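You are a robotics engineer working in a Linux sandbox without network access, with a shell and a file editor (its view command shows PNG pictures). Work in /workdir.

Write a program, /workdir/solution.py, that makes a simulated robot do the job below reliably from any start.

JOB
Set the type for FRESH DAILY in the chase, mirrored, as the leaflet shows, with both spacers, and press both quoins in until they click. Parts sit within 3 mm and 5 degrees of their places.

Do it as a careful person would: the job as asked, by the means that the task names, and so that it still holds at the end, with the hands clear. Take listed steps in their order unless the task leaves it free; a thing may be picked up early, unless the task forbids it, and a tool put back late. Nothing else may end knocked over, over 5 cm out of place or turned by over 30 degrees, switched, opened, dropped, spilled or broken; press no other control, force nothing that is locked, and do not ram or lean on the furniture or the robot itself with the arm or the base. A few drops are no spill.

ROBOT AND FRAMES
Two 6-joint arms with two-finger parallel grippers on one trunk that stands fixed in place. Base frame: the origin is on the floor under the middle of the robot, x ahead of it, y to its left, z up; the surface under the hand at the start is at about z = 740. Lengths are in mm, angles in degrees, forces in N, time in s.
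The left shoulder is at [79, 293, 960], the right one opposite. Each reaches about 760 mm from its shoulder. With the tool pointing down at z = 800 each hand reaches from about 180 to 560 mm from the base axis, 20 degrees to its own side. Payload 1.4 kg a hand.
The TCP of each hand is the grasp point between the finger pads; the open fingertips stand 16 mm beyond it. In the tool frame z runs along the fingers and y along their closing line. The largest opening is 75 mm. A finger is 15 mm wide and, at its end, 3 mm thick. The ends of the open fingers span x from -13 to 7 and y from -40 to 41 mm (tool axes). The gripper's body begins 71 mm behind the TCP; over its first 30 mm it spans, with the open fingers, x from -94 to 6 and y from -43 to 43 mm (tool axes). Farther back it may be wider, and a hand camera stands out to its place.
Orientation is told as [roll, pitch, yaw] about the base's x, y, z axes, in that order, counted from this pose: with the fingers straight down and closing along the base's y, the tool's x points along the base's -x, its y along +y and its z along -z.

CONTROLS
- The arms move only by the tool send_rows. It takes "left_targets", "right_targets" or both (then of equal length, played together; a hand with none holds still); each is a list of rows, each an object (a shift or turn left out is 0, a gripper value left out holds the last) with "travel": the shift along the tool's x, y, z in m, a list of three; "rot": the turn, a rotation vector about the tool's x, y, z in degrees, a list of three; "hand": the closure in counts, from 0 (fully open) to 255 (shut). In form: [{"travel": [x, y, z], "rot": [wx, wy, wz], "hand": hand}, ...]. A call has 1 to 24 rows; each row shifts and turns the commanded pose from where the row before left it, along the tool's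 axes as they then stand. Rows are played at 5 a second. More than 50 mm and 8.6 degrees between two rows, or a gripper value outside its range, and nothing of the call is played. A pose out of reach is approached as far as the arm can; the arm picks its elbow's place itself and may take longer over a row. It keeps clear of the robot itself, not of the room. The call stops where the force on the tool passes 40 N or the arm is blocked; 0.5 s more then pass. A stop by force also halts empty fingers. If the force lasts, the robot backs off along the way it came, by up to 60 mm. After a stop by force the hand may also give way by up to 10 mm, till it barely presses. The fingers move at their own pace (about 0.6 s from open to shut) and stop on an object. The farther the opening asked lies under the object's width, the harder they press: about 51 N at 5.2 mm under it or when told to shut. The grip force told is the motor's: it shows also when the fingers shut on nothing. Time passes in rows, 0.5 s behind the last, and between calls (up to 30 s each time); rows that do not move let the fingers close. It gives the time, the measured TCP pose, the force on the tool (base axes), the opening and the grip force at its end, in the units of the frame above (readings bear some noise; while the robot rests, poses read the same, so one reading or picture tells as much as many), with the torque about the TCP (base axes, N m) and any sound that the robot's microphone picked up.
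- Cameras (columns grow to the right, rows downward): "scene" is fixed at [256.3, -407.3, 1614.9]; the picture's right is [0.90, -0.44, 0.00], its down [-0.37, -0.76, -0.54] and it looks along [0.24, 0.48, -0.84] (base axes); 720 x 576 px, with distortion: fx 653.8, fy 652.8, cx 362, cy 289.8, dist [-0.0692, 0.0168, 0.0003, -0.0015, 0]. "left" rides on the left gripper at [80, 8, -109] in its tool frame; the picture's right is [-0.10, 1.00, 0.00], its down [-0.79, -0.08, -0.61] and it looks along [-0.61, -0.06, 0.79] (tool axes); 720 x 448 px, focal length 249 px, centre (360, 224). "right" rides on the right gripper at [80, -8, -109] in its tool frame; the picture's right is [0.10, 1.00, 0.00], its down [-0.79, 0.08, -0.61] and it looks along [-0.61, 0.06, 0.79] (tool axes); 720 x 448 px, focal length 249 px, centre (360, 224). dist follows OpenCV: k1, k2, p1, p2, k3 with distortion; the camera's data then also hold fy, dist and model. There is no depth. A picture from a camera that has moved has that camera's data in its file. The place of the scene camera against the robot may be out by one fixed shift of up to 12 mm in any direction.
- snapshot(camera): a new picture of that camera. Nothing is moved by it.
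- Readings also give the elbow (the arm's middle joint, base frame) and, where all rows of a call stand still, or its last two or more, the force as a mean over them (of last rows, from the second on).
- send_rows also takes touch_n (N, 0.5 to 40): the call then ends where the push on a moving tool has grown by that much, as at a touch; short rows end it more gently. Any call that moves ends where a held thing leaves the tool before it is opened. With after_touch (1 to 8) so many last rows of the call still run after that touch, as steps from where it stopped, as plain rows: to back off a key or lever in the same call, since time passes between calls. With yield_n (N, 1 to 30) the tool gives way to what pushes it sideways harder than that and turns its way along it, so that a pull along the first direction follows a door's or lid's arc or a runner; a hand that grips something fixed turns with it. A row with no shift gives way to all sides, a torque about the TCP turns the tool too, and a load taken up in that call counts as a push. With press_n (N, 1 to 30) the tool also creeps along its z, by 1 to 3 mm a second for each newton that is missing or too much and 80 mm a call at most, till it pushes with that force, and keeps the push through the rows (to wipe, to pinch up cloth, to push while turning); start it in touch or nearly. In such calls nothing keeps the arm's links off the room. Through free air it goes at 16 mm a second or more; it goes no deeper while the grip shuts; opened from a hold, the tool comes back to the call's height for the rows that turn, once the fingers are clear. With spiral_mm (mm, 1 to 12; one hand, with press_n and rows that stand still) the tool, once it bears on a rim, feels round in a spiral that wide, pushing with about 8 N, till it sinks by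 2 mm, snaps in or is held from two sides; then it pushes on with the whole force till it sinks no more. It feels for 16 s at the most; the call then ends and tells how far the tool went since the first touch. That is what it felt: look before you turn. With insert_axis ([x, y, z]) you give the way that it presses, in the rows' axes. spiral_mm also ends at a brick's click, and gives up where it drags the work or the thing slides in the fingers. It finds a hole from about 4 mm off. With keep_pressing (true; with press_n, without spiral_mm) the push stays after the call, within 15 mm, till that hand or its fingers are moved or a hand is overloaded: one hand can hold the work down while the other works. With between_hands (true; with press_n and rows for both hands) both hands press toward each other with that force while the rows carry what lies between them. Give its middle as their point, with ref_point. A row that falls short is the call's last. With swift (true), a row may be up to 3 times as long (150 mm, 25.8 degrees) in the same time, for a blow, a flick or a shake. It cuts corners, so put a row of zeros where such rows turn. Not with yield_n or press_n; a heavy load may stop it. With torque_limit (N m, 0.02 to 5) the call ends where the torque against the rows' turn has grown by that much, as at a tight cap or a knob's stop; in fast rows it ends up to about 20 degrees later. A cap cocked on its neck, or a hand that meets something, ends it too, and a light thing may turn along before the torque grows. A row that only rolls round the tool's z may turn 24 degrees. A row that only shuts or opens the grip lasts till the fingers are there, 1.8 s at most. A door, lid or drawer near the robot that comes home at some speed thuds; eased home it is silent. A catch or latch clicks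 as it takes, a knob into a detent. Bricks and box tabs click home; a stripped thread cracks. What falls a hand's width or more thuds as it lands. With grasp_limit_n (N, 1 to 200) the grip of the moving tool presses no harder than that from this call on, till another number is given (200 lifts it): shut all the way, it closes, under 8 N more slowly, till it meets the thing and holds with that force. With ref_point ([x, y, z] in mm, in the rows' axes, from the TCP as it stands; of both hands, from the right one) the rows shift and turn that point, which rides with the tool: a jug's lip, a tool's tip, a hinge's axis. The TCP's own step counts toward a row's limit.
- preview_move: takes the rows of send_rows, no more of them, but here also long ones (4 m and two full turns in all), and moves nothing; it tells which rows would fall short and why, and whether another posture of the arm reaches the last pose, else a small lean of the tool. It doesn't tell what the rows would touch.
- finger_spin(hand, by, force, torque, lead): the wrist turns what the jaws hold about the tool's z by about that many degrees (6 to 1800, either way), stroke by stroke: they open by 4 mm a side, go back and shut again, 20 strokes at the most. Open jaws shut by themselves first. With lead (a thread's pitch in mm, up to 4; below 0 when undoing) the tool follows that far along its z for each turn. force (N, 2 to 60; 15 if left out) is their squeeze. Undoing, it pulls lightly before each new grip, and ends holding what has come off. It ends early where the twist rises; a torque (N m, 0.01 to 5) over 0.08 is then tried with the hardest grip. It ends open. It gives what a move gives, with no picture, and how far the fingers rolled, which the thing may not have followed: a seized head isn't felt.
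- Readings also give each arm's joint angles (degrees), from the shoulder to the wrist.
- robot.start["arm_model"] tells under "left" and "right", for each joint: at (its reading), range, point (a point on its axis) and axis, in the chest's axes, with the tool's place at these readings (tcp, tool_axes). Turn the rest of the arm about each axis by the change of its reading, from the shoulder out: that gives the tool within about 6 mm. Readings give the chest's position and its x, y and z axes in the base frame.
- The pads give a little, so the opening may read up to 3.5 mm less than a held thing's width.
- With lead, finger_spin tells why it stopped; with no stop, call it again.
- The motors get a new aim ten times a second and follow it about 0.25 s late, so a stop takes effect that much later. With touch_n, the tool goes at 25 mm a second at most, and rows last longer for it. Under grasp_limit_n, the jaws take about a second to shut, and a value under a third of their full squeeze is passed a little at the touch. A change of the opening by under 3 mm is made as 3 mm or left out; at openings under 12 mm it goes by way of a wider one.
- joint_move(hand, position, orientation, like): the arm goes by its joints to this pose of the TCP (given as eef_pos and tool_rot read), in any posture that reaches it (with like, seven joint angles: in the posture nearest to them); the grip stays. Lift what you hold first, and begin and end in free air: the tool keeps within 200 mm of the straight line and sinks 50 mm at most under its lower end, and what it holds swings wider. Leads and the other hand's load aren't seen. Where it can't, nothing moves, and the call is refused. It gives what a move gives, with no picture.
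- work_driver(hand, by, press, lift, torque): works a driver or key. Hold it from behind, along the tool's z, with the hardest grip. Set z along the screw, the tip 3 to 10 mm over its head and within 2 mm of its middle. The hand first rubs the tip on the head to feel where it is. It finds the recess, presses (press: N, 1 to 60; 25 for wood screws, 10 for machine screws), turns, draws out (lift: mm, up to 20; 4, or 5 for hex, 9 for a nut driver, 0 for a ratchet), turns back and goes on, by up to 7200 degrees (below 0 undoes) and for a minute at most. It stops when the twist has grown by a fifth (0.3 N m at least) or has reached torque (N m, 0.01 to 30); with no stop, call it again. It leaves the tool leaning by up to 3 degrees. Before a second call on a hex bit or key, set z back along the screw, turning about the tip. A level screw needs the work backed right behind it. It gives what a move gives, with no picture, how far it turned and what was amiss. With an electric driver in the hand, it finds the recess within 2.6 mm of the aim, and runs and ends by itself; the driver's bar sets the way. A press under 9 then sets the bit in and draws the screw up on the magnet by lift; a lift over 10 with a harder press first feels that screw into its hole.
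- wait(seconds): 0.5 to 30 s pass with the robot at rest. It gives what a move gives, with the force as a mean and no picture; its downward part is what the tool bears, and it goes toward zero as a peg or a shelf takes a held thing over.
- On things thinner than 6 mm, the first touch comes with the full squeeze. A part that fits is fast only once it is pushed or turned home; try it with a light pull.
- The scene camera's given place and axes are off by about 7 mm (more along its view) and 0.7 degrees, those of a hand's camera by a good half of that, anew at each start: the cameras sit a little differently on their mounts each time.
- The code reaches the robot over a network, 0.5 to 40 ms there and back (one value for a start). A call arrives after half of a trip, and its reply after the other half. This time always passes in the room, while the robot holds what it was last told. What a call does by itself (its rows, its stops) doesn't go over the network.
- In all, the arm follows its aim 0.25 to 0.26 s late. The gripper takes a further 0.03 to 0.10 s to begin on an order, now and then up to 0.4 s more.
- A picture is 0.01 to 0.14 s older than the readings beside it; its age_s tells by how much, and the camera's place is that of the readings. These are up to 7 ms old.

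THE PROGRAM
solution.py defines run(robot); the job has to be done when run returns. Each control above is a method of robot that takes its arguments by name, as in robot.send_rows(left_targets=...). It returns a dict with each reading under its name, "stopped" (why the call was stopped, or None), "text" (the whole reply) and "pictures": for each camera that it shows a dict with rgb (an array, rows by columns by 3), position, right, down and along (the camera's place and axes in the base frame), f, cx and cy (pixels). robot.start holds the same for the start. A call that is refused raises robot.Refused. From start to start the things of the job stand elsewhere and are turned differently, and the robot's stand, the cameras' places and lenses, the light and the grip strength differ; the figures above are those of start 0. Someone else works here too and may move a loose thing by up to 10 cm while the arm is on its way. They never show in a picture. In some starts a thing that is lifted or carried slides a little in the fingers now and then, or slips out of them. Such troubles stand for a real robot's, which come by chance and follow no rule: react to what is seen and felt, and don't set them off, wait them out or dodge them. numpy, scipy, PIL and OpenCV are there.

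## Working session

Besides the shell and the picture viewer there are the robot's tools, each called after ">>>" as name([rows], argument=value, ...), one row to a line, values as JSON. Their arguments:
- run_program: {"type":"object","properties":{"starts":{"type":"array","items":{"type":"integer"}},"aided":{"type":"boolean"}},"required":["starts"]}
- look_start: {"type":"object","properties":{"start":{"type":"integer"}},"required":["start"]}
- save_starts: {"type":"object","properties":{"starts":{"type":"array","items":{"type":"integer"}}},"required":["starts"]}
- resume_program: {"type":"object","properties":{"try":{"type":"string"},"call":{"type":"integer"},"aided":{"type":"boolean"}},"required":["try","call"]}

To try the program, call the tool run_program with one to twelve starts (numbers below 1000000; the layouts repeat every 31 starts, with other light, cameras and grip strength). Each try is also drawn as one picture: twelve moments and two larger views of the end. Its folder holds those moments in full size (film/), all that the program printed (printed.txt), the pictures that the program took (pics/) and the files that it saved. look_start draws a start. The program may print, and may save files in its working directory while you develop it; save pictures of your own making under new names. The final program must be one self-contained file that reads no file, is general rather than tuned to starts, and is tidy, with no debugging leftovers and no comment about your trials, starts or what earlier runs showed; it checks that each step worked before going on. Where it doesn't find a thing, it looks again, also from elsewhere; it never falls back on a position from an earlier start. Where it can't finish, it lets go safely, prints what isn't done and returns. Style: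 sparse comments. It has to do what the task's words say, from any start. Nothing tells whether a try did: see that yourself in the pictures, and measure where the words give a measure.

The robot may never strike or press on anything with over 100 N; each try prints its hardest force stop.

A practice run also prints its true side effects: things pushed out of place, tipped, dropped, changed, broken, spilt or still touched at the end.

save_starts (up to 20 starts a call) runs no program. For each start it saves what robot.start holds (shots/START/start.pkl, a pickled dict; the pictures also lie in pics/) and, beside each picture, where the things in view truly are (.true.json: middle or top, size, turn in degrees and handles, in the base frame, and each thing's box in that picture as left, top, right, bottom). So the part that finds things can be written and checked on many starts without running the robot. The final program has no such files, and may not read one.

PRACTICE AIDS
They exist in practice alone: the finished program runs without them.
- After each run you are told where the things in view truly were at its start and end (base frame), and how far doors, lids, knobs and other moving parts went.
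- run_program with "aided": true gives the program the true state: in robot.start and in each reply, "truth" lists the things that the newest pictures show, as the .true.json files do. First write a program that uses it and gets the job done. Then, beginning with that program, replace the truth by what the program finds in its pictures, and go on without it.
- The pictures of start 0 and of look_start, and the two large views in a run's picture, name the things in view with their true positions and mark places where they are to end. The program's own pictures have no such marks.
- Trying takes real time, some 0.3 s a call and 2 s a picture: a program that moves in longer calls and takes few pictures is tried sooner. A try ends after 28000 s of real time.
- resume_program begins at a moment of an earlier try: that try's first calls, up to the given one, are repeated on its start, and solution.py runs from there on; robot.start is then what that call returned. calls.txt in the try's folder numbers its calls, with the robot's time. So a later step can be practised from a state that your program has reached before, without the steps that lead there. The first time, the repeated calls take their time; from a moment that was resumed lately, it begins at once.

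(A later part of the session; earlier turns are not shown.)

```bash
cd /workdir && ls && wc -l src/*.py && cat src/40_find.py
```

```text
bak
dev
pics
runs
shots
solution.py
src
start0
   131 src/10_geom.py
   247 src/20_shapes.py
   231 src/30_view.py
   268 src/40_find.py
   192 src/50_arm.py
   266 src/60_scene.py
   209 src/70_plan.py
   590 src/80_job.py
  2134 total
# ---------------------------------------------------------------- finding things in a picture

PATCH = np.stack(np.meshgrid(np.arange(-24.0, 25), np.arange(-24.0, 25), 0.0), -1)[:, :, 0]
CELL = 10.0
CELLS = np.stack(np.meshgrid(np.arange(150, 900, CELL), np.arange(-520, 560, CELL), TABLE, indexing="ij"), -1)[:, :, 0]
YAWS = np.arange(0, 360, 6)
RESTS = [np.eye(4), turn("x", 90), turn("y", 90), turn("x", 180), turn("x", -90), turn("y", -90)]
LEVEL = stiffness([5, 5, 0.01, 0.01, 0.01, 10])


def rest_of(pose):
    return max(RESTS, key=lambda rest: rest[2, :3] @ pose[2, :3])


def levelled(pose):
    rest = rest_of(pose)
    return shift(*pose[:3, 3]) @ turn("z", heading((pose @ inv(rest))[:3, 0])) @ rest


def standard(values):
    return unit(values - values.mean(-1, keepdims=True))


def glyph_at(name, points):
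    return sample(SHAPES[name].glyph, (points[..., :2] + 24) * 10).astype(np.float32)


def ink(view, points):
    """1 on a red stroke, 0 on wood and about a third on the table."""
    return ramp(tones(sample(view.image, view.project(points)))[0], -0.07, 0.8)


@functools.cache
def glyph_templates():
    templates = []
    for name, R in itertools.product(TYPE_CASE, turn("z", YAWS)[:, :3, :3]):
        face = (abs(PATCH @ R) <= SHAPES[name].half).all(-1)
        templates.append(cv2.GaussianBlur(glyph_at(name, PATCH @ R) + 0.25 * ~face, (0, 0), 1.3).ravel())
    return standard(np.array(templates, np.float32))


def glyph_match(view, thing):
    """How well the red on a block's face agrees with its letter."""
    ray = (thing.place - view.place) @ thing.pose[:3, :3]
    depths = np.linspace(0, 0.7 * RELIEF, 3) / max(-ray[2], 0.3 * norm(ray))
    expected = np.max([glyph_at(thing.kind, PATCH + depth * ray) for depth in depths], 0)
    points = carry(thing.pose, PATCH + FACE * UP)
    block = hidden((points + 30 * unit(points - view.place)).reshape(-1, 3), view.place, thing.solids(), 0)
    expected = np.maximum(expected, 0.33 * ~block.reshape(expected.shape))
    expected = cv2.GaussianBlur(expected, (0, 0), max(0.6, norm(ray) / view.focal))
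    face = (abs(PATCH) <= (19, 15, 0)).all(-1)
    return standard(expected[face]) @ standard(ink(view, points)[face])


def boss_evidence(view, quoin, rest, others):
    """Above zero where the brass boss shows on the face that is uppermost in this rest, below where that is plain."""
    *sides, top = abs(rest[:3, :3]) @ (quoin.shape.half - BOSS / 2 * UP)
    face = quoin.pose @ shift(z=-BOSS / 2) @ inv(rest) @ shift(z=top) @ turn("z", 90 * np.argmax(sides))
    spots = carry(face @ shift(np.array([0, -0.6, 0.6]) * max(sides)), PATCH[22:27:2, 22:27:2].reshape(-1, 3))
    red, warm, _ = tones(sample(view.image, view.project(spots)).mean(1))
    yellow = (warm - red) / 2
    size = 18 * face[:3, 2] @ unit(view.place - face[:3, 3]) * view.focal / norm(view.place - quoin.place)
    return view.sees(spots, others, own=quoin).all() * ramp(size, 3, 10) * np.clip((yellow[0] - yellow[1:].mean()) / 0.12 - 1, -0.7, 2)


def paint(image, points, value):
    cv2.fillConvexPoly(image, cv2.convexHull(np.int32(np.round(points))), float(value))


def patches(view, material, z, covers=()):
    """Outlines of the patches of a material outside the covers, as if they lay at height z."""
    mask = cv2.morphologyEx(np.uint8(view.materials[material] > 0.5), cv2.MORPH_CLOSE, np.ones((3, 3)))
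    for corners in covers:
        if ((corners - view.place) @ view.pose[:3, 2]).min() > 10:
            paint(mask, view.project(corners), 0)
    for contour in cv2.findContours(mask, cv2.RETR_LIST, cv2.CHAIN_APPROX_SIMPLE)[0]:
        if cv2.contourArea(contour, oriented=True) < -20 and view.inside(contour, 0).all():
            outline = view.ground(contour[:, 0], z)
            if view.sharpness(outline.mean(0)) > 0.35:
                yield outline


def rectangle(outline):
    """Middle, heading, length and width of the smallest rectangle round an outline."""
    middle, (a, b), angle = cv2.minAreaRect(outline[:, :2].astype(np.float32))
    return np.r_[middle, outline[0, 2]], angle + 90 * (b > a), max(a, b), min(a, b)


def lies_on_table(view, known, middle, yaw, length, width):
    ring = np.array([(x, y, 0) for x, y in arc(0, 0, 0.6 * length + 18, 0.6 * width + 18, 0, 345)])
    ring = carry(shift(*middle) @ turn("z", yaw), ring)
    return view.shows(ring, BARE).mean() > 0.15 + 0.35 * view.sees(ring, known).mean()


def fitted(view, thing, others, info=LEVEL):
    thing.info = info
    adjust([view], [thing], others, (4, 2.5, 1.5))
    thing.clarity = view.sharpness(thing.place)
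    thing.score = glyph_match(view, thing) * (0.8 + 0.2 * thing.support) if thing.kind in TYPE_CASE else thing.support
    if thing.kind == "quoin" and thing.pose[2, 2] < 0.5:
        thing.score *= 1 - 0.5 * ramp(boss_evidence(view, thing, rest_of(thing.pose), others), 0, 1) - 0.2 * abs(thing.pose[2, 0])
    return thing


def find_ends(view, bar, others):
    """A spacer's long edges fit wherever its ends are taken to be, so try it all along its length."""
    start, along, fits = bar.pose, np.eye(3)[bar.shape.half.argmax()], []
    for offset in range(-18, 19, 3):
        bar.pose = start @ shift(*offset * along)
        bar.info = stiffness(0.01 + np.r_[3 * along, 0, 0, 0], start[:3, :3])
        adjust([view], [bar], others, (4, 2, 1.5))
        fits.append((bar.support - 0.04 * ramp(norm(bar.place - start[:3, 3]), 0.5, 3), bar.pose, bar.support))
    _, pose, bar.support = max(fits, key=lambda fit: fit[0])
    bar.pose = pose if bar.support > 0.45 else start


def letter_guesses(view, middle):
    middles = middle + PATCH[20:29:2, 20:29:2].reshape(-1, 3)
    seen = standard(ink(view, middles[:, None] + PATCH.reshape(-1, 3)))
    scores = (glyph_templates() @ seen.T).reshape(len(TYPE_CASE), -1)
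    for index in np.argsort(-scores.max(1))[:3]:
        if scores[index].max() > max(0.55, scores.max() - 0.06):
            yaw, spot = divmod(scores[index].argmax(), len(middles))
            yield Thing(list(TYPE_CASE)[index], shift(*middles[spot, :2], TABLE + FACE) @ turn("z", YAWS[yaw]))


def bar_guesses(view, outline, kinds):
    for kind, rest in itertools.product(kinds, RESTS[:1 if "short spacer" in kinds else 3]):
        x, y, height = 2 * abs(rest[:3, :3]) @ SHAPES[kind].half
        z = TABLE + (height if kind == "quoin" else 0.7 * height)
        middle, yaw, length, width = rectangle(view.ground(view.project(outline), z))
        if abs(np.log((length + 2) / max(x, y))) < 0.22 and 0.65 * min(x, y) < width + 2 < 1.3 * min(x, y) + height:
            yield Thing(kind, shift(*middle[:2], TABLE + height / 2) @ turn("z", yaw + 90 * (y > x)) @ rest)


def unexplained(view, outline, things):
    return view.sees(outline, things, 2.5).mean() > 0.7


def find_parts(view, known):
    """The loose parts in a view that are not among the known things."""
    found, covers = [], [carry(t.pose, corners) for t in known if t.kind == "chase" for corners in CHASE_AND_LUGS]
    for material, z, kinds in ((RED, 27, None), (BRIGHT, 15, ("quoin", "long spacer")), (DARK, 9, ("short spacer",))):
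        for outline in patches(view, material, TABLE + z, covers if material == DARK else ()):
            box = rectangle(outline)
            if 18 < box[2] < 165 and box[3] < 45 and unexplained(view, outline, known + found) and lies_on_table(view, known, *box):
                guesses = bar_guesses(view, outline, kinds) if kinds else letter_guesses(view, box[0])
                best = max((fitted(view, guess, known) for guess in guesses), key=lambda t: t.score, default=None)
                if best and best.score > (0.3 if kinds and abs(best.pose[2, 0]) < 0.5 else 0.5):
                    found.append(best)
    return found


def best_shift(view, things, others, radius):
    """The shift in pixels that best lays the things' outlines on the picture, their middle and the match."""
    outlines = [o for o in (Outline(view, thing, others) for thing in things) if len(o.points)]
    weight = sum(o.weight @ ~o.crease for o in outlines)
    if weight < 8:
        return np.zeros(2), things[0].place, 0.0
    steps = np.arange(-radius, radius + 1, 2)
    shifts = np.stack(np.meshgrid(steps, steps), -1).reshape(-1, 2)
    total = np.zeros(len(shifts))
    for o in outlines:
        pixels, _ = o.lay()
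        for material, sign in itertools.product(np.unique(o.material[~o.crease]), (1, -1)):
            rows = (o.material == material) & ~o.crease
            total += sign * o.weight[rows] @ sample(view.materials[material], (pixels - 2 * sign * o.normal)[rows, None] + shifts)
    best = np.argmax(total * (1 - 0.15 * (norm(shifts) / radius) ** 2))
    return shifts[best], np.vstack([carry(o.thing.pose, o.points) for o in outlines]).mean(0), total[best] / weight


def find_chase(view):
    guesses = []
    for outline in patches(view, BRIGHT, TABLE + BED):
        middle, yaw, length, width = rectangle(outline)
        if 125 < length < 225 and 65 < width < 140:
            guesses += [Thing("chase", shift(*middle[:2], TABLE) @ turn("z", yaw + half)) for half in (90, -90)]
    for guess in guesses:
        guess.info = stiffness([10, 10, 10, 4, 4, 10])
        adjust([view], [guess], reaches=(12, 8, 5, 3, 2, 1.5))
    return max((g for g in guesses if g.support > 0.5), key=lambda g: g.support, default=None)


@functools.cache
def skin(kind):
    """Points all over a part, their normals and their materials."""
    shape, points, normals = SHAPES[kind], [], []
    for rest in RESTS:
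        *sides, top = abs(rest[:3, :3]) @ shape.half
        for x, y in itertools.product(*(np.linspace(-h, h, 2 * round(h / 2.4) + 1)[1::2] for h in sides)):
            points.append((x, y, top) @ rest[:3, :3])
            normals.append(rest[2, :3])
    points, normals = np.array(points, np.float32), np.array(normals, np.float32)
    materials = np.full(len(points), shape.material[0])
    if kind in TYPE_CASE:
        materials[(normals[:, 2] > 0.5) & (glyph_at(kind, points) > 0)] = RED
    return points, normals, materials


def novelty(view, materials, known):
    """By material and pixel: above zero where it shows on nothing that is known, below where it does not show."""
    like = view.materials[materials]
    like = np.maximum(like, 0.65 * like.max(0))
    claimed = np.zeros(like.shape[1:], np.float32)
    for thing in known:
        if thing.shape.material[0] in materials or thing.kind == "chase" and BRIGHT in materials:
            paint(claimed, view.project(thing.corners()), 0.8)
    pixels = np.moveaxis(np.indices(claimed.shape)[::-1], 0, -1)
    free = view.sees(view.ground(pixels, TABLE))
    return dict(zip(materials, (2 * like - 1) * (1 - claimed * (like > 0.5)) * free))


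def find_fallen(kind, views, known, relief, seeds):
    """A part that may lie in any way and on anything. Its likeliest poses are bred from random ones and then fitted."""
    points, normals, materials = skin(kind)
    maps = [novelty(view, np.unique(materials), known) for view in views]
    random = np.random.default_rng(0)

    def height(spots):
        return sample(relief, spots[..., :2] - CELLS[0, 0, :2])

    def dropped(poses):
        spots = carry(poses.astype(np.float32), points)
        return shift(z=(height(spots) - spots[..., 2]).max(1)) @ poses

    def merit(poses):
        total, spots = 0.0, carry(poses.astype(np.float32), points)
        for view, by_material in zip(views, maps):
            eyes = carry(inv(poses), view.place[None])[:, 0]
            area = np.maximum(eyes @ normals.T, 0) / norm(eyes)[:, None] ** 3
            pixels = view.project(spots)
            for material, image in by_material.items():
                total += (area * sample(image, pixels))[:, materials == material].sum(1)
        return total

    places = [random.normal(seed[:3, 3], 25, (900 // len(seeds), 3)) for seed in seeds]
    for view, by_material in zip(views, maps):
        pixels = np.argwhere(cv2.erode(np.max(list(by_material.values()), 0), np.ones((5, 5))) > 0.25)[:, ::-1]
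        spots = view.ground(pixels, TABLE + 18)
        spots = random.permutation(spots[norm(spots - view.place) < 2 * (view.place[2] - TABLE)])[:30000]
        if len(spots):
            places.append(spots[height(spots) < TABLE + 50][:700])
    if not places:
        return None
    places = np.vstack(places)
    guesses = list(seeds)
    for rest in RESTS[:6 if kind in TYPE_CASE else 3]:
        poses = dropped(shift(*places.T) @ turn("z", random.uniform(0, 360, len(places))) @ rest)
        for spread in np.geomspace(1, 0.1, 9):
            best = poses[np.argsort(-merit(poses))[:40]]
            poses = np.repeat(best, 12, 0)
            steps = random.normal(size=(len(poses), 6)) * (8, 8, 0, 20, 20, 25) * spread
            steps[::2, 3:5] = 0
            poses[:, :3, :3] = Rotation.from_rotvec(steps[:, 3:], degrees=True).as_matrix() @ poses[:, :3, :3]
            poses = np.concatenate([best, dropped(shift(*steps.T[:3]) @ poses)])
        guesses += [*best[::13], *dropped(levelled(best[0])[None])]
    things = [Thing(kind, pose) for pose in guesses]
    for thing in things:
        thing.info = LEVEL if thing.flat else stiffness([4, 4, 4, 10, 10, 10])
        adjust(views, [thing], known, (8, 5, 3, 2, 1.5))
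    merits = merit(np.array([thing.pose for thing in things]))
    for thing, share in zip(things, merits / abs(merits).max()):
        thing.score = thing.support * ramp(thing.seen, 0, 40) + 0.4 * share + 0.06 * thing.flat
        thing.score += 0.1 * (kind in TYPE_CASE) * thing.pose[2, 2]
        thing.score += 0.2 * (kind == "short spacer") * abs(thing.pose[2, 2])  # it looks much the same on its side
        thing.clarity = max(view.sharpness(thing.place) for view in views)
    best = max(things, key=lambda thing: thing.score)
    return best if best.support > 0.35 and best.seen > 20 else None
```

```bash
cd /workdir && cat src/60_scene.py
```

```text
# ---------------------------------------------------------------- what is known of the table

LEAFLET_LEAN = 28.0


def mismatch(thing, pose):
    """Distance and angle between a thing and a pose, whichever way round it fits best."""
    steps = np.array([between(thing.pose @ S, pose) for S in thing.shape.symmetries])
    return norm(steps[0, :3]), norm(steps[:, 3:]).min()


def sole(part):
    """Points round the bottom of a part."""
    rest = rest_of(part.pose)
    a, b, c = abs(rest[:3, :3]) @ part.shape.half
    ring = np.array([(a, b, -c), (-a, b, -c), (-a, -b, -c), (a, -b, -c)])
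    return carry(part.pose @ inv(rest), np.linspace(ring, np.roll(ring, 1, 0), 10, endpoint=False).reshape(-1, 3))


def heel(kind, pose):
    """The height of the highest point of a part's bottom."""
    return sole(Thing(kind, pose))[:, 2].max()


def settled(part, floor):
    """The pose in which a part comes to lie flat."""
    R = levelled(part.pose)[:3, :3]
    return frame(R, (*sole(part).mean(0)[:2], floor + abs(R[2]) @ part.shape.half))


def perches(kind, pose, swings):
    """The poses of a part that has one end on the bed and the other, swung by these angles, on the rim."""
    half = SHAPES[kind].half
    for end, swing in itertools.product((0, 180), swings):
        foot = turn("z", end + 90 * half.argmax()) @ shift(half.max(), 0, -half[2])
        yield pose @ foot @ turn("z", swing) @ turn("y", np.degrees((RIM - BED) / (2 * half.max() - 3))) @ inv(foot)


def agreement(things):
    return (sum(t.seen * t.support for t in things) + 2) / (sum(t.seen for t in things) + 4)


class Scene:
    def __init__(self):
        self.chase = None
        self.loose, self.placed, self.lost, self.walls = [], [], [], []
        self.bare = np.zeros(CELLS.shape[:2], bool)

    @property
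    def forme(self):
        return [self.chase, *self.placed] if self.chase else []

    @property
    def things(self):
        return self.forme + self.loose

    def in_view(self, view, share=0.7):
        return [t for t in self.loose if view.sharpness(t.place) > 0.35 and view.sees(t.corners()).mean() >= share]

    def align(self, view, groups, radius):
        """Roughly lay the groups of things over the picture by moving the view."""
        matches = [(*best_shift(view, group, self.things, radius), 1 + 2 * (self.chase in group)) for group in groups]
        matches = [match for match in matches if match[2] > 0.15]
        if not matches:
            return
        shifts, points, scores, weights = map(np.array, zip(*matches))
        targets, prior = view.project(points) + shifts, view.pose
        info = stiffness([radius / 4] * 3 + [radius / 16] * 3)
        for scale in np.geomspace(radius, 4, 8):
            miss, *nudged = view.project(points + 0.01 * np.eye(4, 3, -1)[:, None]) - targets
            slope = np.moveaxis(nudged - miss, 0, -1) * -100
            A = np.concatenate([slope, np.radians(np.cross((points - view.place)[:, None], slope))], -1).reshape(-1, 6)
            weight = np.repeat(scores * weights / (1 + (norm(miss) / scale) ** 2) ** 2, 2)
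            gradient = A.T @ (weight * miss.ravel()) + info @ between(prior, view.pose)
            view.pose = moved(view.pose, -np.linalg.solve(A.T @ (weight[:, None] * A) + info, gradient))

    def fit(self, view, play):
        """Fit the view, and the loose things within their play; tells how well the picture bears that out."""
        loose = self.in_view(view)
        before = [t.pose for t in loose]
        for thing in loose:
            thing.info = stiffness([play, play, 0.01, 0.01, 0.01, 3])
        view.info = stiffness([5, 5, 5, 2, 2, 2])
        adjust([view], loose + self.forme, self.loose)
        for thing, pose in zip(loose, before):
            if thing.support < 0.35:
                thing.pose = pose
        return agreement(loose + self.forme)

    def guesses(self, view, radius):
        """Sets the view to one likely pose after another."""
        prior, forme = view.pose, [self.forme] * bool(self.chase)
        loose = [[t] for t in sorted(self.in_view(view), key=lambda t: -view.sharpness(t.place))]
        for groups, rise in ((loose + forme, 0), (forme, 0), (loose[:3], 0), ([], 0), (forme or loose, 7), (forme or loose, -7)):
            view.pose = shift(z=rise) @ prior
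            self.align(view, groups, radius)
            yield view.pose

    def register(self, view, radius):
        before, trials = [t.pose for t in self.loose], []
        for _ in self.guesses(view, radius):
            trials.append((self.fit(view, 2), view.pose))
            for thing, pose in zip(self.loose, before):
                thing.pose = pose
            if trials[-1][0] > 0.68:
                break
        view.pose = max(trials, key=lambda trial: trial[0])[1]
        self.fit(view, 2)

    def look(self, arm, radius=30):
        """Take a picture, find out where the hand is, and bring the list of things up to date."""
        view = arm.picture()
        self.register(view, radius)
        if not any(t.support > 0.4 for t in self.in_view(view) + self.forme):
            view.pose = arm.pose @ arm.mount
            self.merge(view)
            self.fit(view, 30)
        if not self.chase:
            self.note_chase(view)
        self.merge(view)
        self.fit(view, 2)
        arm.locate(view, learn=sum(t.seen * (t.support > 0.4) for t in self.in_view(view) + self.forme) > 100)
        for spacer in (t for t in self.in_view(view, 0.4) if "spacer" in t.kind and t.support > 0.4):
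            if view.sharpness(spacer.place) > 0.8 and not (self.chase and self.on_chase(spacer)):
                find_ends(view, spacer, self.things)
        for quoin in (t for t in self.in_view(view, 1) if t.kind == "quoin" and t.support > 0.4):
            quoin.boss += boss_evidence(view, quoin, RESTS[0], self.things) - boss_evidence(view, quoin, RESTS[3], self.things)
            if quoin.boss < 0:
                quoin.pose, quoin.boss = quoin.pose @ shift(z=-BOSS) @ turn("x", 180), -quoin.boss
        near = norm(CELLS - view.place) < 2.6 * (view.place[2] - TABLE)
        self.bare |= near & view.sees(CELLS) & (view.shows(CELLS, BARE) > 0.5)
        return view

    def overlap(self, part):
        """How far a part cuts into the others beyond what measuring explains. The long spacer gives way to all."""
        others = [t for t in self.forme if t is not part and t.kind != "long spacer"]
        return max(0, -1 - clearance(sole(part) + 5 * UP, others))

    def refit(self, view, part, before):
        """Search round about for a part in the chase that may have been pushed."""
        home, offsets, fits = self.chase.pose @ part.slot.pose, (0, -6, 6, -12, 12), []
        if part.kind == "long spacer":
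            guesses = [home @ shift(x) @ turn("z", 0.8 * yaw) for x in offsets for yaw in offsets]
        else:
            guesses = [home @ shift(x, y) for x in offsets[:3] for y in offsets if part.kind != "short spacer"]
        for part.pose, part.info in [(before, None), (home, None), *((pose, LEVEL) for pose in (part.pose, *guesses))]:
            adjust([view], [part], [t for t in self.things if t is not part], (1.5,) if part.info is None else (8, 4, 2.5, 1.5))
            surprise = 0.1 * ramp(max(mismatch(part, before)), 1, 4) + 0.12 * self.overlap(part)
            fits.append((agreement([part]) - surprise, part.pose, part.support, part.seen))
        _, part.pose, part.support, part.seen = max(fits, key=lambda fit: fit[0])

    def measure_forme(self, view):
        """Find where the parts in the chase now lie; one that is not found lying flat counts as lost."""
        before = {part: part.pose for part in self.placed}
        for part in self.placed:
            part.info = stiffness([1.5, 1.5, 0.02, 0.02, 0.02, 2])
        view.info = stiffness([2, 2, 2, 1, 1, 1])
        adjust([view], self.forme, self.loose)
        for part in sorted(self.placed, key=lambda t: t.kind == "long spacer"):
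            if part.seen > 12 and part.support < 0.5 or self.overlap(part):
                self.refit(view, part, before[part])
            hemmed_in = part.kind == "short spacer" and len(self.placed) > 2
            if part.seen > 25 and part.support < 0.3 and not hemmed_in:
                self.placed.remove(part)
                self.lost.append(part)

    def relief(self, things):
        """The height of whatever lies on the table, by the millimetre; very high where there is no table."""
        heights = np.full(int(CELL) * np.array(CELLS.shape[1::-1]), TABLE + 300, np.float32)
        table = CELLS[cv2.morphologyEx(np.uint8(self.bare), cv2.MORPH_OPEN, np.ones((3, 3))) > 0]
        bed = carry(self.chase.pose, CORNERS * (*CHASE_IN, BED))
        for points in [table, self.chase.corners(), bed] + [t.corners() for t in things + self.walls if t is not self.chase]:
            paint(heights, points[:, :2] - CELLS[0, 0, :2], points[:, 2].max())
        return cv2.erode(heights, np.ones((5, 5)))

    def on_chase(self, thing):
        return (abs(carry(inv(self.chase.pose), sole(thing))[:, :2]) < np.add(CHASE_IN, 8)).all(1).any()

    def behind_chase(self, places):
        """Which places a hand can only reach across the top of the type."""
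        offset = places - self.chase.place
        return (offset[..., 0] > CHASE_OUT[0]) & (abs(offset[..., 1]) < CHASE_OUT[1] + 40)

    def note_chase(self, view):
        chase = find_chase(view)
        if chase:
            yaw = (heading(chase.pose[:3, 0]) + 90) % 180 - 90
            place = view.ground(view.project(chase.place), TABLE)
            self.chase = Thing("chase", shift(*place) @ turn("z", yaw))
            self.chase.info = LEVEL
            self.fit(view, 5)

    def merge(self, view):
        """Add the parts that are new or are read better now, and strike out those that have gone."""
        whole = self.in_view(view, 1)
        gone = [t for t in whole if t.support < 0.25 and t.seen > 15]
        for new in find_parts(view, self.forme):
            if self.chase and (abs(carry(inv(self.chase.pose), new.place)[0, :2]) < CHASE_OUT).all():
                continue  # a patch of the bright bed can look like a quoin
            ray = unit(new.place - view.place)
            apart = {t: norm((np.eye(3) - 0.8 * (t.kind == new.kind) * np.outer(ray, ray)) @ (t.place - new.place)) for t in self.loose}
            old = min(apart, key=apart.get, default=None)
            if old and apart[old] < 15:
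                same = old.kind == new.kind and (mismatch(old, new.pose)[1] < 15 or old.kind == "quoin"
                                                 and mismatch(old, new.pose @ turn("x", 180))[1] < 15)
                tipped = not old.flat or old.kind in (*TYPE_CASE, "short spacer") and old.pose[2, 2] < 0.5
                better = new.clarity * new.score ** 3 > old.clarity * old.score ** 3 and not tipped
                if same and better:
                    old.clarity, old.score = new.clarity, new.score
                if same and not tipped and old in whole and new.support > old.support + 0.25:
                    old.pose = shift(*(new.place - old.place)[:2]) @ old.pose
                if old not in gone and (same or not better):
                    continue
                self.loose.remove(old)
            self.loose.append(new)
        self.lost += gone
        spacers = [t.kind for t in self.placed if "spacer" in t.kind]
        self.loose = [t for t in self.loose if t not in gone and t.kind not in spacers]

    def track(self, arm):
        """Take a picture after a small move and find out where the hand is."""
        view, trials = arm.picture(), []
        setting = arm.held and norm(self.chase.place - arm.held.place) < 130
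        things = self.forme + ([] if setting else self.in_view(view, 0.25))
        for _ in itertools.chain([view.pose], self.guesses(view, 24)):
            view.info = stiffness([2.5, 2.5, 2.5, 0.6, 0.6, 0.6])
            adjust([view], things, self.loose, (7, 4, 2.5, 1.5))
            trials.append((agreement(things), view.pose))
            if trials[-1][0] > 0.6:
                break
        else:
            view.pose = max(trials, key=lambda trial: trial[0])[1]
            adjust([view], things, self.loose, (2.5, 1.5))
        if agreement(things) > 0.35:
            arm.locate(view)
        elif arm.held and not setting:
            view.pose = arm.pose @ arm.mount
        else:
            raise Mishap("the picture does not show what it should")
        return view

    def note_leaflet(self):
        """Put a leaning wall where the bare table ends behind the chase."""
        bare = cv2.morphologyEx(np.uint8(self.bare), cv2.MORPH_OPEN, np.ones((3, 3))) > 0
        ends = CELLS[len(bare) - 1 - bare[::-1].argmax(0), np.arange(bare.shape[1])][bare.any(0)]
        guesses = self.chase.pose @ shift(np.arange(90, 230, 4)[:, None]) @ turn("z", np.arange(-24, 25, 2))
        local = carry(inv(guesses.reshape(-1, 4, 4)), ends)
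        close = ramp(abs(local[..., 0]), 14, 4) * (abs(local[..., 1]) < 300)
        best = close.sum(1).argmax()
        span = local[best, close[best] > 0, 1]
        if len(span) > 8:
            middle, half = span.max() - 215, np.array([40, 245, 170])
            pose = guesses.reshape(-1, 4, 4)[best] @ shift(y=middle) @ turn("y", LEAFLET_LEAN) @ shift(half[0], 0, half[2])
            self.walls = [Thing("leaflet", pose, bar_shape(half, BRIGHT))]

    def free_spots(self, part, anchors):
        """For each anchor, a place near it with room for the part and the fingers."""
        things = [t for t in self.things if t is not part] + self.walls
        table = self.bare | (clearance(CELLS[:, :, None] + 3 * UP, self.things + [part]) < 20)
        table = cv2.morphologyEx(np.uint8(table), cv2.MORPH_CLOSE, np.ones((3, 3)))
        free = np.pad(table & (clearance(CELLS[:, :, None] + 3 * UP, things) > 3), 1)
        room = cv2.distanceTransform(free, cv2.DIST_L2, 5)[1:-1, 1:-1] * CELL - 5 - norm(part.shape.half[:2])
        room[self.behind_chase(CELLS)] = 0
        merit = np.where(room > 5, 6 * np.minimum(room, 35), -np.inf)
        best = {np.argmax(merit - norm(CELLS[..., :2] - anchor[:2])) for anchor in anchors}
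        return [CELLS.reshape(-1, 3)[i] for i in sorted(best) if room.flat[i] > 5]
```

```bash
cd /workdir && sed -n 1,330p src/80_job.py
```

```text
# ---------------------------------------------------------------- the job

ROW_X, QUOIN_X = 27.65, 23.2
SHORT_SPACER_Y, LONG_SPACER_Y, QUOIN_Y = -53.4, 19.75, -69.9


class Slot:
    """A place in the chase, and the way that its part is closed up after setting."""

    def __init__(self, kind, x, y, snug):
        self.kind, self.snug = kind, np.array([*snug, 0.0])
        self.pose = shift(x, y, BED + SHAPES[kind].half[2])
        self.pokes = self.presses = 0


def layout():
    """The slots in the leaflet's order."""
    slots = [Slot("short spacer", 0, SHORT_SPACER_Y, (0, -2)), Slot("long spacer", 0, LONG_SPACER_Y, (0, 0))]
    for word, x in (("FRESH", ROW_X), ("DAILY", -ROW_X)):
        widths = np.array([TYPE_CASE[letter][0] for letter in word])
        start = SHORT_SPACER_Y + SHAPES["short spacer"].half[1]
        gap = (CHASE_IN[1] - start - widths.sum()) / (len(word) + 1)
        for letter, y in zip(word, start + np.cumsum(widths + gap) - widths / 2):
            slots.append(Slot(letter, x, y, (0, 0) if letter == word[-1] else (0, -3)))
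    return slots + [Slot("quoin", x, QUOIN_Y, (0, 0)) for x in (QUOIN_X, -QUOIN_X)]


FLOOR = TABLE + BED
CRUISE, HOVER = 62.0, 45.0
SHOULDER = np.eye(6)[1]
MOST_STEPS, MOST_MISHAPS_IN_A_ROW = 120, 8
# Rounds of looking over the table: the hand's height, then x, y (to the arm's own side) and tilt at each stop.
SURVEYS = [(940, [(290, 250, -5), (440, 250, 15), (440, 30, 15), (290, 50, -5)]),
           (890, [(280, 400, -15), (430, 380, 10), (510, 200, 20), (470, 0, 20), (380, 150, 0), (280, 0, -25), (280, 200, -25)])]


def weights(tolerances, axes=np.eye(3)):
    return np.kron(np.eye(2), axes.T) / np.array(tolerances, float)[:, None]


def slanted(tolerances, way):
    """Weights for tolerances round a line that goes down this way."""
    return weights(tolerances) @ (np.eye(6) + np.outer(np.r_[way[:2], 0, 0, 0, 0], np.eye(6)[2]))


class Ledge:
    """The top of a wall or a part that another part has to get past on its way down."""

    def __init__(self, thing, planes):
        top = planes[planes[:, 2].argmax()]
        self.thing, self.sides = thing, planes[abs(planes[:, 2]) < 0.5]
        middle = np.linalg.lstsq(planes[:, :3], -planes[:, 3], rcond=None)[0]
        self.top = middle[2] - top @ np.r_[middle, 1]

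    def beside(self, points):
        return (points @ self.sides[:, :3].T + self.sides[:, 3]).max(-1)

    def margin(self, points, way):
        return self.beside(points + np.maximum(points[..., 2:] - self.top, 0) * way).min(-1)


def best_entry(points, way, ledges, wanted):
    """The level shift with which the points best clear the ledges going that way, and their margins then."""
    best = np.zeros(3)
    for pitch in (0.6, 0.08):
        offsets = best + pitch * PATCH[14:-14, 14:-14].reshape(-1, 3)
        margins = np.array([ledge.margin(points + offsets[:, None], way) for ledge in ledges])
        index = np.argmin((np.maximum(np.reshape(wanted, (-1, 1)) - margins, 0) ** 2).sum(0) + 0.01 * norm(offsets) ** 2)
        best = offsets[index]
    return best, margins[:, index]


class Doubt:
    """How a held part may truly sit against what the camera makes of it, narrowed down each time it meets a ledge."""

    def __init__(self, ray):
        draws = np.random.default_rng(0).normal(size=(3000, 7)) * np.linspace(0, 1.6, 3000)[:, None]
        draws[:, 0] *= 1.4
        self.steps = draws[:, 1:] * (0.3, 0.3, 0.3, 0.5, 0.5, 0.3) + np.outer(draws[:, 0], np.r_[1.5 * ray, 0, 0, 0])
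        self.costs = norm(draws) ** 2

    def pose(self, part):
        return moved(part.pose, self.steps[self.costs.argmin()])

    def level(self, part):
        return heel(part.kind, self.pose(part))

    def blocked(self, part, ledges):
        points = sole(part)
        points = points + self.steps[:, None, :3] + np.cross(np.radians(self.steps[:, None, 3:]), points - part.place)
        beside = np.array([ledge.beside(points) for ledge in ledges])
        above = np.array([points[..., 2] - ledge.top for ledge in ledges])
        apart = np.hypot(np.maximum(beside + 0.15, 0) / 0.15, above / 0.4).min((0, 2))
        sunk = np.maximum(-np.maximum(beside, above), 0).max((0, 2)) / 0.4
        self.costs = self.costs + np.minimum(apart ** 2 + sunk ** 2, 16)


class Compositor:
    def __init__(self, robot):
        self.arms = [Arm(robot, name) for name in SIDE]
        self.scene = Scene()
        self.slots = layout()
        self.at_work = set(self.arms)
        self.surveys, self.locked, self.fetches = 0, [], collections.Counter()

    @property
    def clicks(self):
        return sum(arm.clicks for arm in self.arms)

    def raised(self, arm, pose):
        points = hand_points(round(arm.opening), 0)
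        if arm.held:
            points = np.vstack([points, carry(arm.grip, CORNERS * arm.held.shape.half)])
        pose = shift(z=max(0, TABLE + CRUISE - carry(pose, points)[:, 2].min())) @ pose
        return shift(x=min(0, clearance(carry(pose, points), self.scene.walls) - 20) + max(0, 20 - plate_gap(pose))) @ pose

    def travel(self, arm, pose):
        """Go up, across over the top of the parts, and down."""
        path = arm.line(arm.pose, self.raised(arm, arm.pose), 18)
        arm.residue = np.eye(4)
        start, end = arm.pose_at(path[-1]), self.raised(arm, pose)
        a, b = path[-1], arm.joints(end)[0]
        count = 2 + int(max(norm(between(start, end)[:3]) / 38, norm(b - a) / 9))
        for t in np.linspace(0, 1, count + 1)[1:]:
            passing = arm.pose_at(a + t * (b - a))
            passing[2, 3] = start[2, 3] + t * (end[2, 3] - start[2, 3])
            path.append(arm.joints(self.raised(arm, passing))[0])
        arm.follow(path + arm.line(end, pose, 12))

    def park(self, arm):
        self.travel(arm, shift(300, 420 * arm.side, 970) @ turn("z", 25 * arm.side) @ DOWN)
        self.at_work.discard(arm)

    def engage(self, arm):
        for other in self.at_work - {arm}:
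            self.park(other)
        self.at_work.add(arm)
        arm.anchor()

    def survey(self):
        height, stops = SURVEYS[self.surveys % len(SURVEYS)]
        views = []
        self.surveys += 1
        for arm in self.arms[::-1]:
            self.engage(arm)
            for x, y, tilt in stops:
                self.travel(arm, self.raised(arm, shift(x, y * arm.side + 30, height) @ turn("y", -tilt) @ DOWN))
                views.append(self.scene.look(arm, 44))
        if self.scene.chase:
            self.scene.note_leaflet()
        return views

    def look_at(self, spot, views=()):
        arm, pose = outlook(self.scene, sorted(self.arms, key=lambda arm: arm not in self.at_work), spot, views)
        self.engage(arm)
        self.travel(arm, pose)
        return self.scene.look(arm)

    def seek(self, kind, last_seen=None):
        """Look for a part round where it was last seen, or else all over the table."""
        scene, before, views = self.scene, list(self.scene.loose), []
        while len(views) < 3:
            views += self.survey() if last_seen is None else [self.look_at(last_seen.place, views)]
            if any(t.kind == kind and t.sure and t not in before for t in scene.loose):
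                return
        known = scene.forme + [t for t in scene.loose if t.sure or t in before]
        empty = [slot for slot in self.slots if slot.kind == kind and not self.part_in(slot)]
        seeds = [pose for home in map(self.home, empty) for pose in (home, *perches(kind, home, (0, -10, 10)))]
        seeds += [last_seen.pose] if last_seen else []
        part = find_fallen(kind, views, known, scene.relief(known), seeds)
        if part:
            scene.loose = [t for t in scene.loose if t in known or norm(t.place - part.place) > 30]
            part.slot = next((s for s in empty if np.less(mismatch(part, self.home(s)), 4).all() and part.support > 0.5), None)
            if part.slot:
                part.pose = settled(part, FLOOR)
            elif max(mismatch(part, settled(part, TABLE))) < 4:
                part.pose = settled(part, TABLE)
            (scene.placed if part.slot else scene.loose).append(part)

    def watch(self, arm):
        view = self.scene.track(arm)
        if arm.held:
            self.check_grip(arm, view, np.clip(0.7 * arm.held.support, 0.3, 0.5))
        return view

    def check_grip(self, arm, view, enough):
        """Measure how the part sits between the fingers; with too little support, see whether it has slid or turned."""
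        part, fits = arm.held, []
        if arm.opening < 6:
            raise Mishap(f"{part.kind} slipped out of the fingers")
        for play, twist, handicap in ((0.6, 1.2, 1.0), (3, 1, 1.15), (6, 12, 1.55)):
            part.pose = arm.pose @ arm.grip
            part.info = stiffness([play, 0.2, play, 0.3, twist, 0.3], arm.pose[:3, :3], (arm.pose @ TIP)[:3, 3] - part.place)
            adjust([view], [part], self.scene.things, (14, 9, 6, 4, 2.5, 1.5) if fits else (3, 2, 1.5))
            mirage = part.kind == "quoin" and len(fits) == 2 and mismatch(part, arm.pose @ arm.grip)[1] < 13
            fits.append((0 if mirage else part.support * part.seen / handicap, part.support, part.pose))
            if part.support > enough:
                break
        _, part.support, pose = max(fits, key=lambda fit: fit[0])
        if part.support > 0.3:
            arm.grip = inv(arm.pose) @ pose
        part.pose = arm.pose @ arm.grip

    def steer(self, arm, target, scale, tries):
        """Bring the held part, or else the fingertips, to the target by sight; tells the miss in tolerances."""
        for left in range(tries, -1, -1):
            pivot = arm.held.pose if arm.held else arm.pose @ TIP
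            error = between(pivot, target)
            miss = abs(scale @ error).max()
            if miss < 1 + 0.08 * (tries - left) or not left:
                return miss
            if norm(error[:3]) > 8 or norm(error[3:]) > 5:
                arm.go(target @ inv(pivot) @ arm.pose, 6)
            else:
                arm.trim(pivot, target, scale)
            self.watch(arm)

    def take(self, part, transfer):
        """Grip the part; tells whether it still lay as planned."""
        arm, planned = transfer.arm, part.pose
        self.engage(arm)
        self.travel(arm, shift(z=HOVER) @ part.pose @ transfer.grasp)
        self.scene.look(arm)
        if part not in self.scene.loose or max(mismatch(part, planned)) > 6:
            return False
        arm.set_opening(transfer.width + transfer.spare)
        target = part.pose @ transfer.grasp @ TIP
        axes = turn("z", heading(target[:3, 1]) - 90)[:3, :3]
        self.steer(arm, shift(z=18) @ target, weights([3, transfer.spare / 6.4, 4, 1.5, 2, 2], axes), 4)
        if part.seen > 20 and part.support < 0.2:
            raise Mishap(f"{part.kind} is no longer where it was")
        if self.steer(arm, target, weights([1.3, 1.6, 1.1, 1.5, 2.2, 2.5], axes), 8) > 2.5:
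            raise Mishap(f"the fingers did not get round {part.kind}")
        grip = inv(arm.pose) @ part.pose
        arm.set_opening(0)
        if abs(arm.opening + 2.25 - transfer.width) > (3.75 if transfer.final else 7):
            arm.set_opening(max(arm.opening + 8, transfer.width + transfer.spare))
            raise Mishap(f"{part.kind} was not gripped by its faces")
        # The short spacer is a millimetre wider than high: only the fingers can tell whether it lies on its side.
        if part.kind == "short spacer" and transfer.width == (14 if arm.opening + PAD_GIVE < 13.5 else 13):
            part.pose = part.pose @ turn("x", 90)
            arm.set_opening(transfer.width + transfer.spare)
            self.withdraw(arm)
            return False
        squared = Rotation.align_vectors([(0, 1, 0)], [(grip @ transfer.grasp)[:3, 1]])[0].as_matrix()
        arm.held, arm.grip = part, frame(squared @ grip[:3, :3], grip[:3, 3])
        arm.grip[1, 3] = inv(transfer.grasp)[1, 3]
        self.scene.loose.remove(part)
        return True

    def release(self, arm, spare):
        arm.set_opening(arm.opening + PAD_GIVE + spare)
        arm.held = None

    def bring(self, transfer):
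        arm = transfer.arm
        self.travel(arm, shift(z=HOVER) @ transfer.put @ inv(arm.grip))
        view = self.scene.look(arm)
        self.check_grip(arm, view, 0.6)
        if "spacer" in arm.held.kind:
            find_ends(view, arm.held, self.scene.things)
            arm.grip = inv(arm.pose) @ arm.held.pose
        lowest = carry(transfer.put @ inv(arm.grip), HAND_TIPS)[:, 2].min()
        if abs(between(inv(transfer.grasp), arm.grip)[4]) > 9 or lowest < TABLE + 6:
            raise Mishap(f"{arm.held.kind} has shifted in the fingers")

    def put_down(self, transfer):
        arm, part = transfer.arm, transfer.arm.held
        if rest_of(part.pose) is not rest_of(transfer.put):
            part.boss, part.clarity = min(part.boss, 0.3), 0.0
        self.bring(transfer)
        self.steer(arm, shift(z=7) @ transfer.put, weights([4, 4, 4, 3, 3, 5]), 3)
        self.steer(arm, transfer.put, weights([5, 5, 1.5, 3, 3, 6]), 4)
        self.release(arm, PICK_SPARE)
        part.pose = settled(part, TABLE)
        self.scene.loose.append(part)
        self.withdraw(arm)

    def ledges(self, points):
        ledges = [Ledge(thing, planes) for thing in self.scene.forme for planes in thing.solids()]
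        return [ledge for ledge in ledges if ledge.margin(points, -UP) < 6]

    def lower_in(self, arm, target):
        """Get the held part's bottom below the rim, the last stretch by the shoulder alone, whose arc is sure."""
        part = arm.held

        def at(level):
            return shift(z=level - heel(part.kind, target)) @ target

        def entry(level, way, ledges, wanted):
            offset, margins = best_entry(sole(Thing(part.kind, at(level))), way, ledges, wanted)
            return shift(*offset) @ at(level), margins

        ledges = self.ledges(sole(Thing(part.kind, target)))
        tall = np.array([ledge.top > FLOOR + 18 for ledge in ledges])
        if tall.any():
            self.steer(arm, entry(FLOOR + 34, -UP, ledges, np.where(tall, 4.5, -2))[0], weights([3, 2, 3.5, 1.3, 1.3, 1.3]), 5)
        self.steer(arm, entry(FLOOR + 18, -UP, ledges, np.where(tall, 3, -1))[0], weights([3, 2.5, 3.5, 1.2, 1.2, 1.2]), 5)
        doubt = Doubt(unit(part.place - (arm.pose @ arm.mount)[:3, 3]))
        leeway, angle = 0.3, np.degrees(0.45 / part.shape.half.max())
        for _ in range(40):
            pose = doubt.pose(part)
            points = sole(Thing(part.kind, pose))
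            (way, rate), level = arm.descent(pose), points[:, 2].max()
            aim, best = entry(min(level - 0.5, FLOOR + 18), way, ledges, np.where(tall, 1.0, 1.4))
            clear = [ledge.top > level + 1.5 or ledge.margin(points, way) > min(most, 1) - leeway for ledge, most in zip(ledges, best)]
            error = between(pose, aim)
            if all(clear) and norm(error[:2]) < 3 + leeway and norm(error[3:]) < 3.5:
                sank = self.plunge(arm, max(level - (TABLE + RIM - 4), 5) / rate)
                if sank and doubt.level(part) < TABLE + RIM - 2:
                    seat = shift(*part.place - doubt.pose(part)[:3, 3]) @ at(min(heel(part.kind, target) + 2, FLOOR + 6))
                    self.steer(arm, seat, weights([1.1, 1.1, 1.8, 3, 3, 1.6 * angle]), 6)
                    if heel(part.kind, part.pose) < heel(part.kind, seat) + 4:
                        return seat
                    sank = False
                if not sank:
                    leeway = 0.3
                    doubt.blocked(part, ledges)
                    self.lift_off(arm)
            elif abs(arm.urge).max() > 0.9:
                self.lift_off(arm)
            elif norm(error[3:]) > 3:
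                self.steer(arm, shift(z=3) @ aim, weights([3, 2.5, 3.5, 1.2, 1.2, 1.2]), 2)
            else:
                leeway += 0.07
                arm.trim(pose, aim, slanted([0.45, 0.45, 3, 2.5 * angle, 2.5 * angle, angle], way))
                self.watch(arm)
        raise Mishap(f"{part.kind} would not go in")

    def plunge(self, arm, angle):
```

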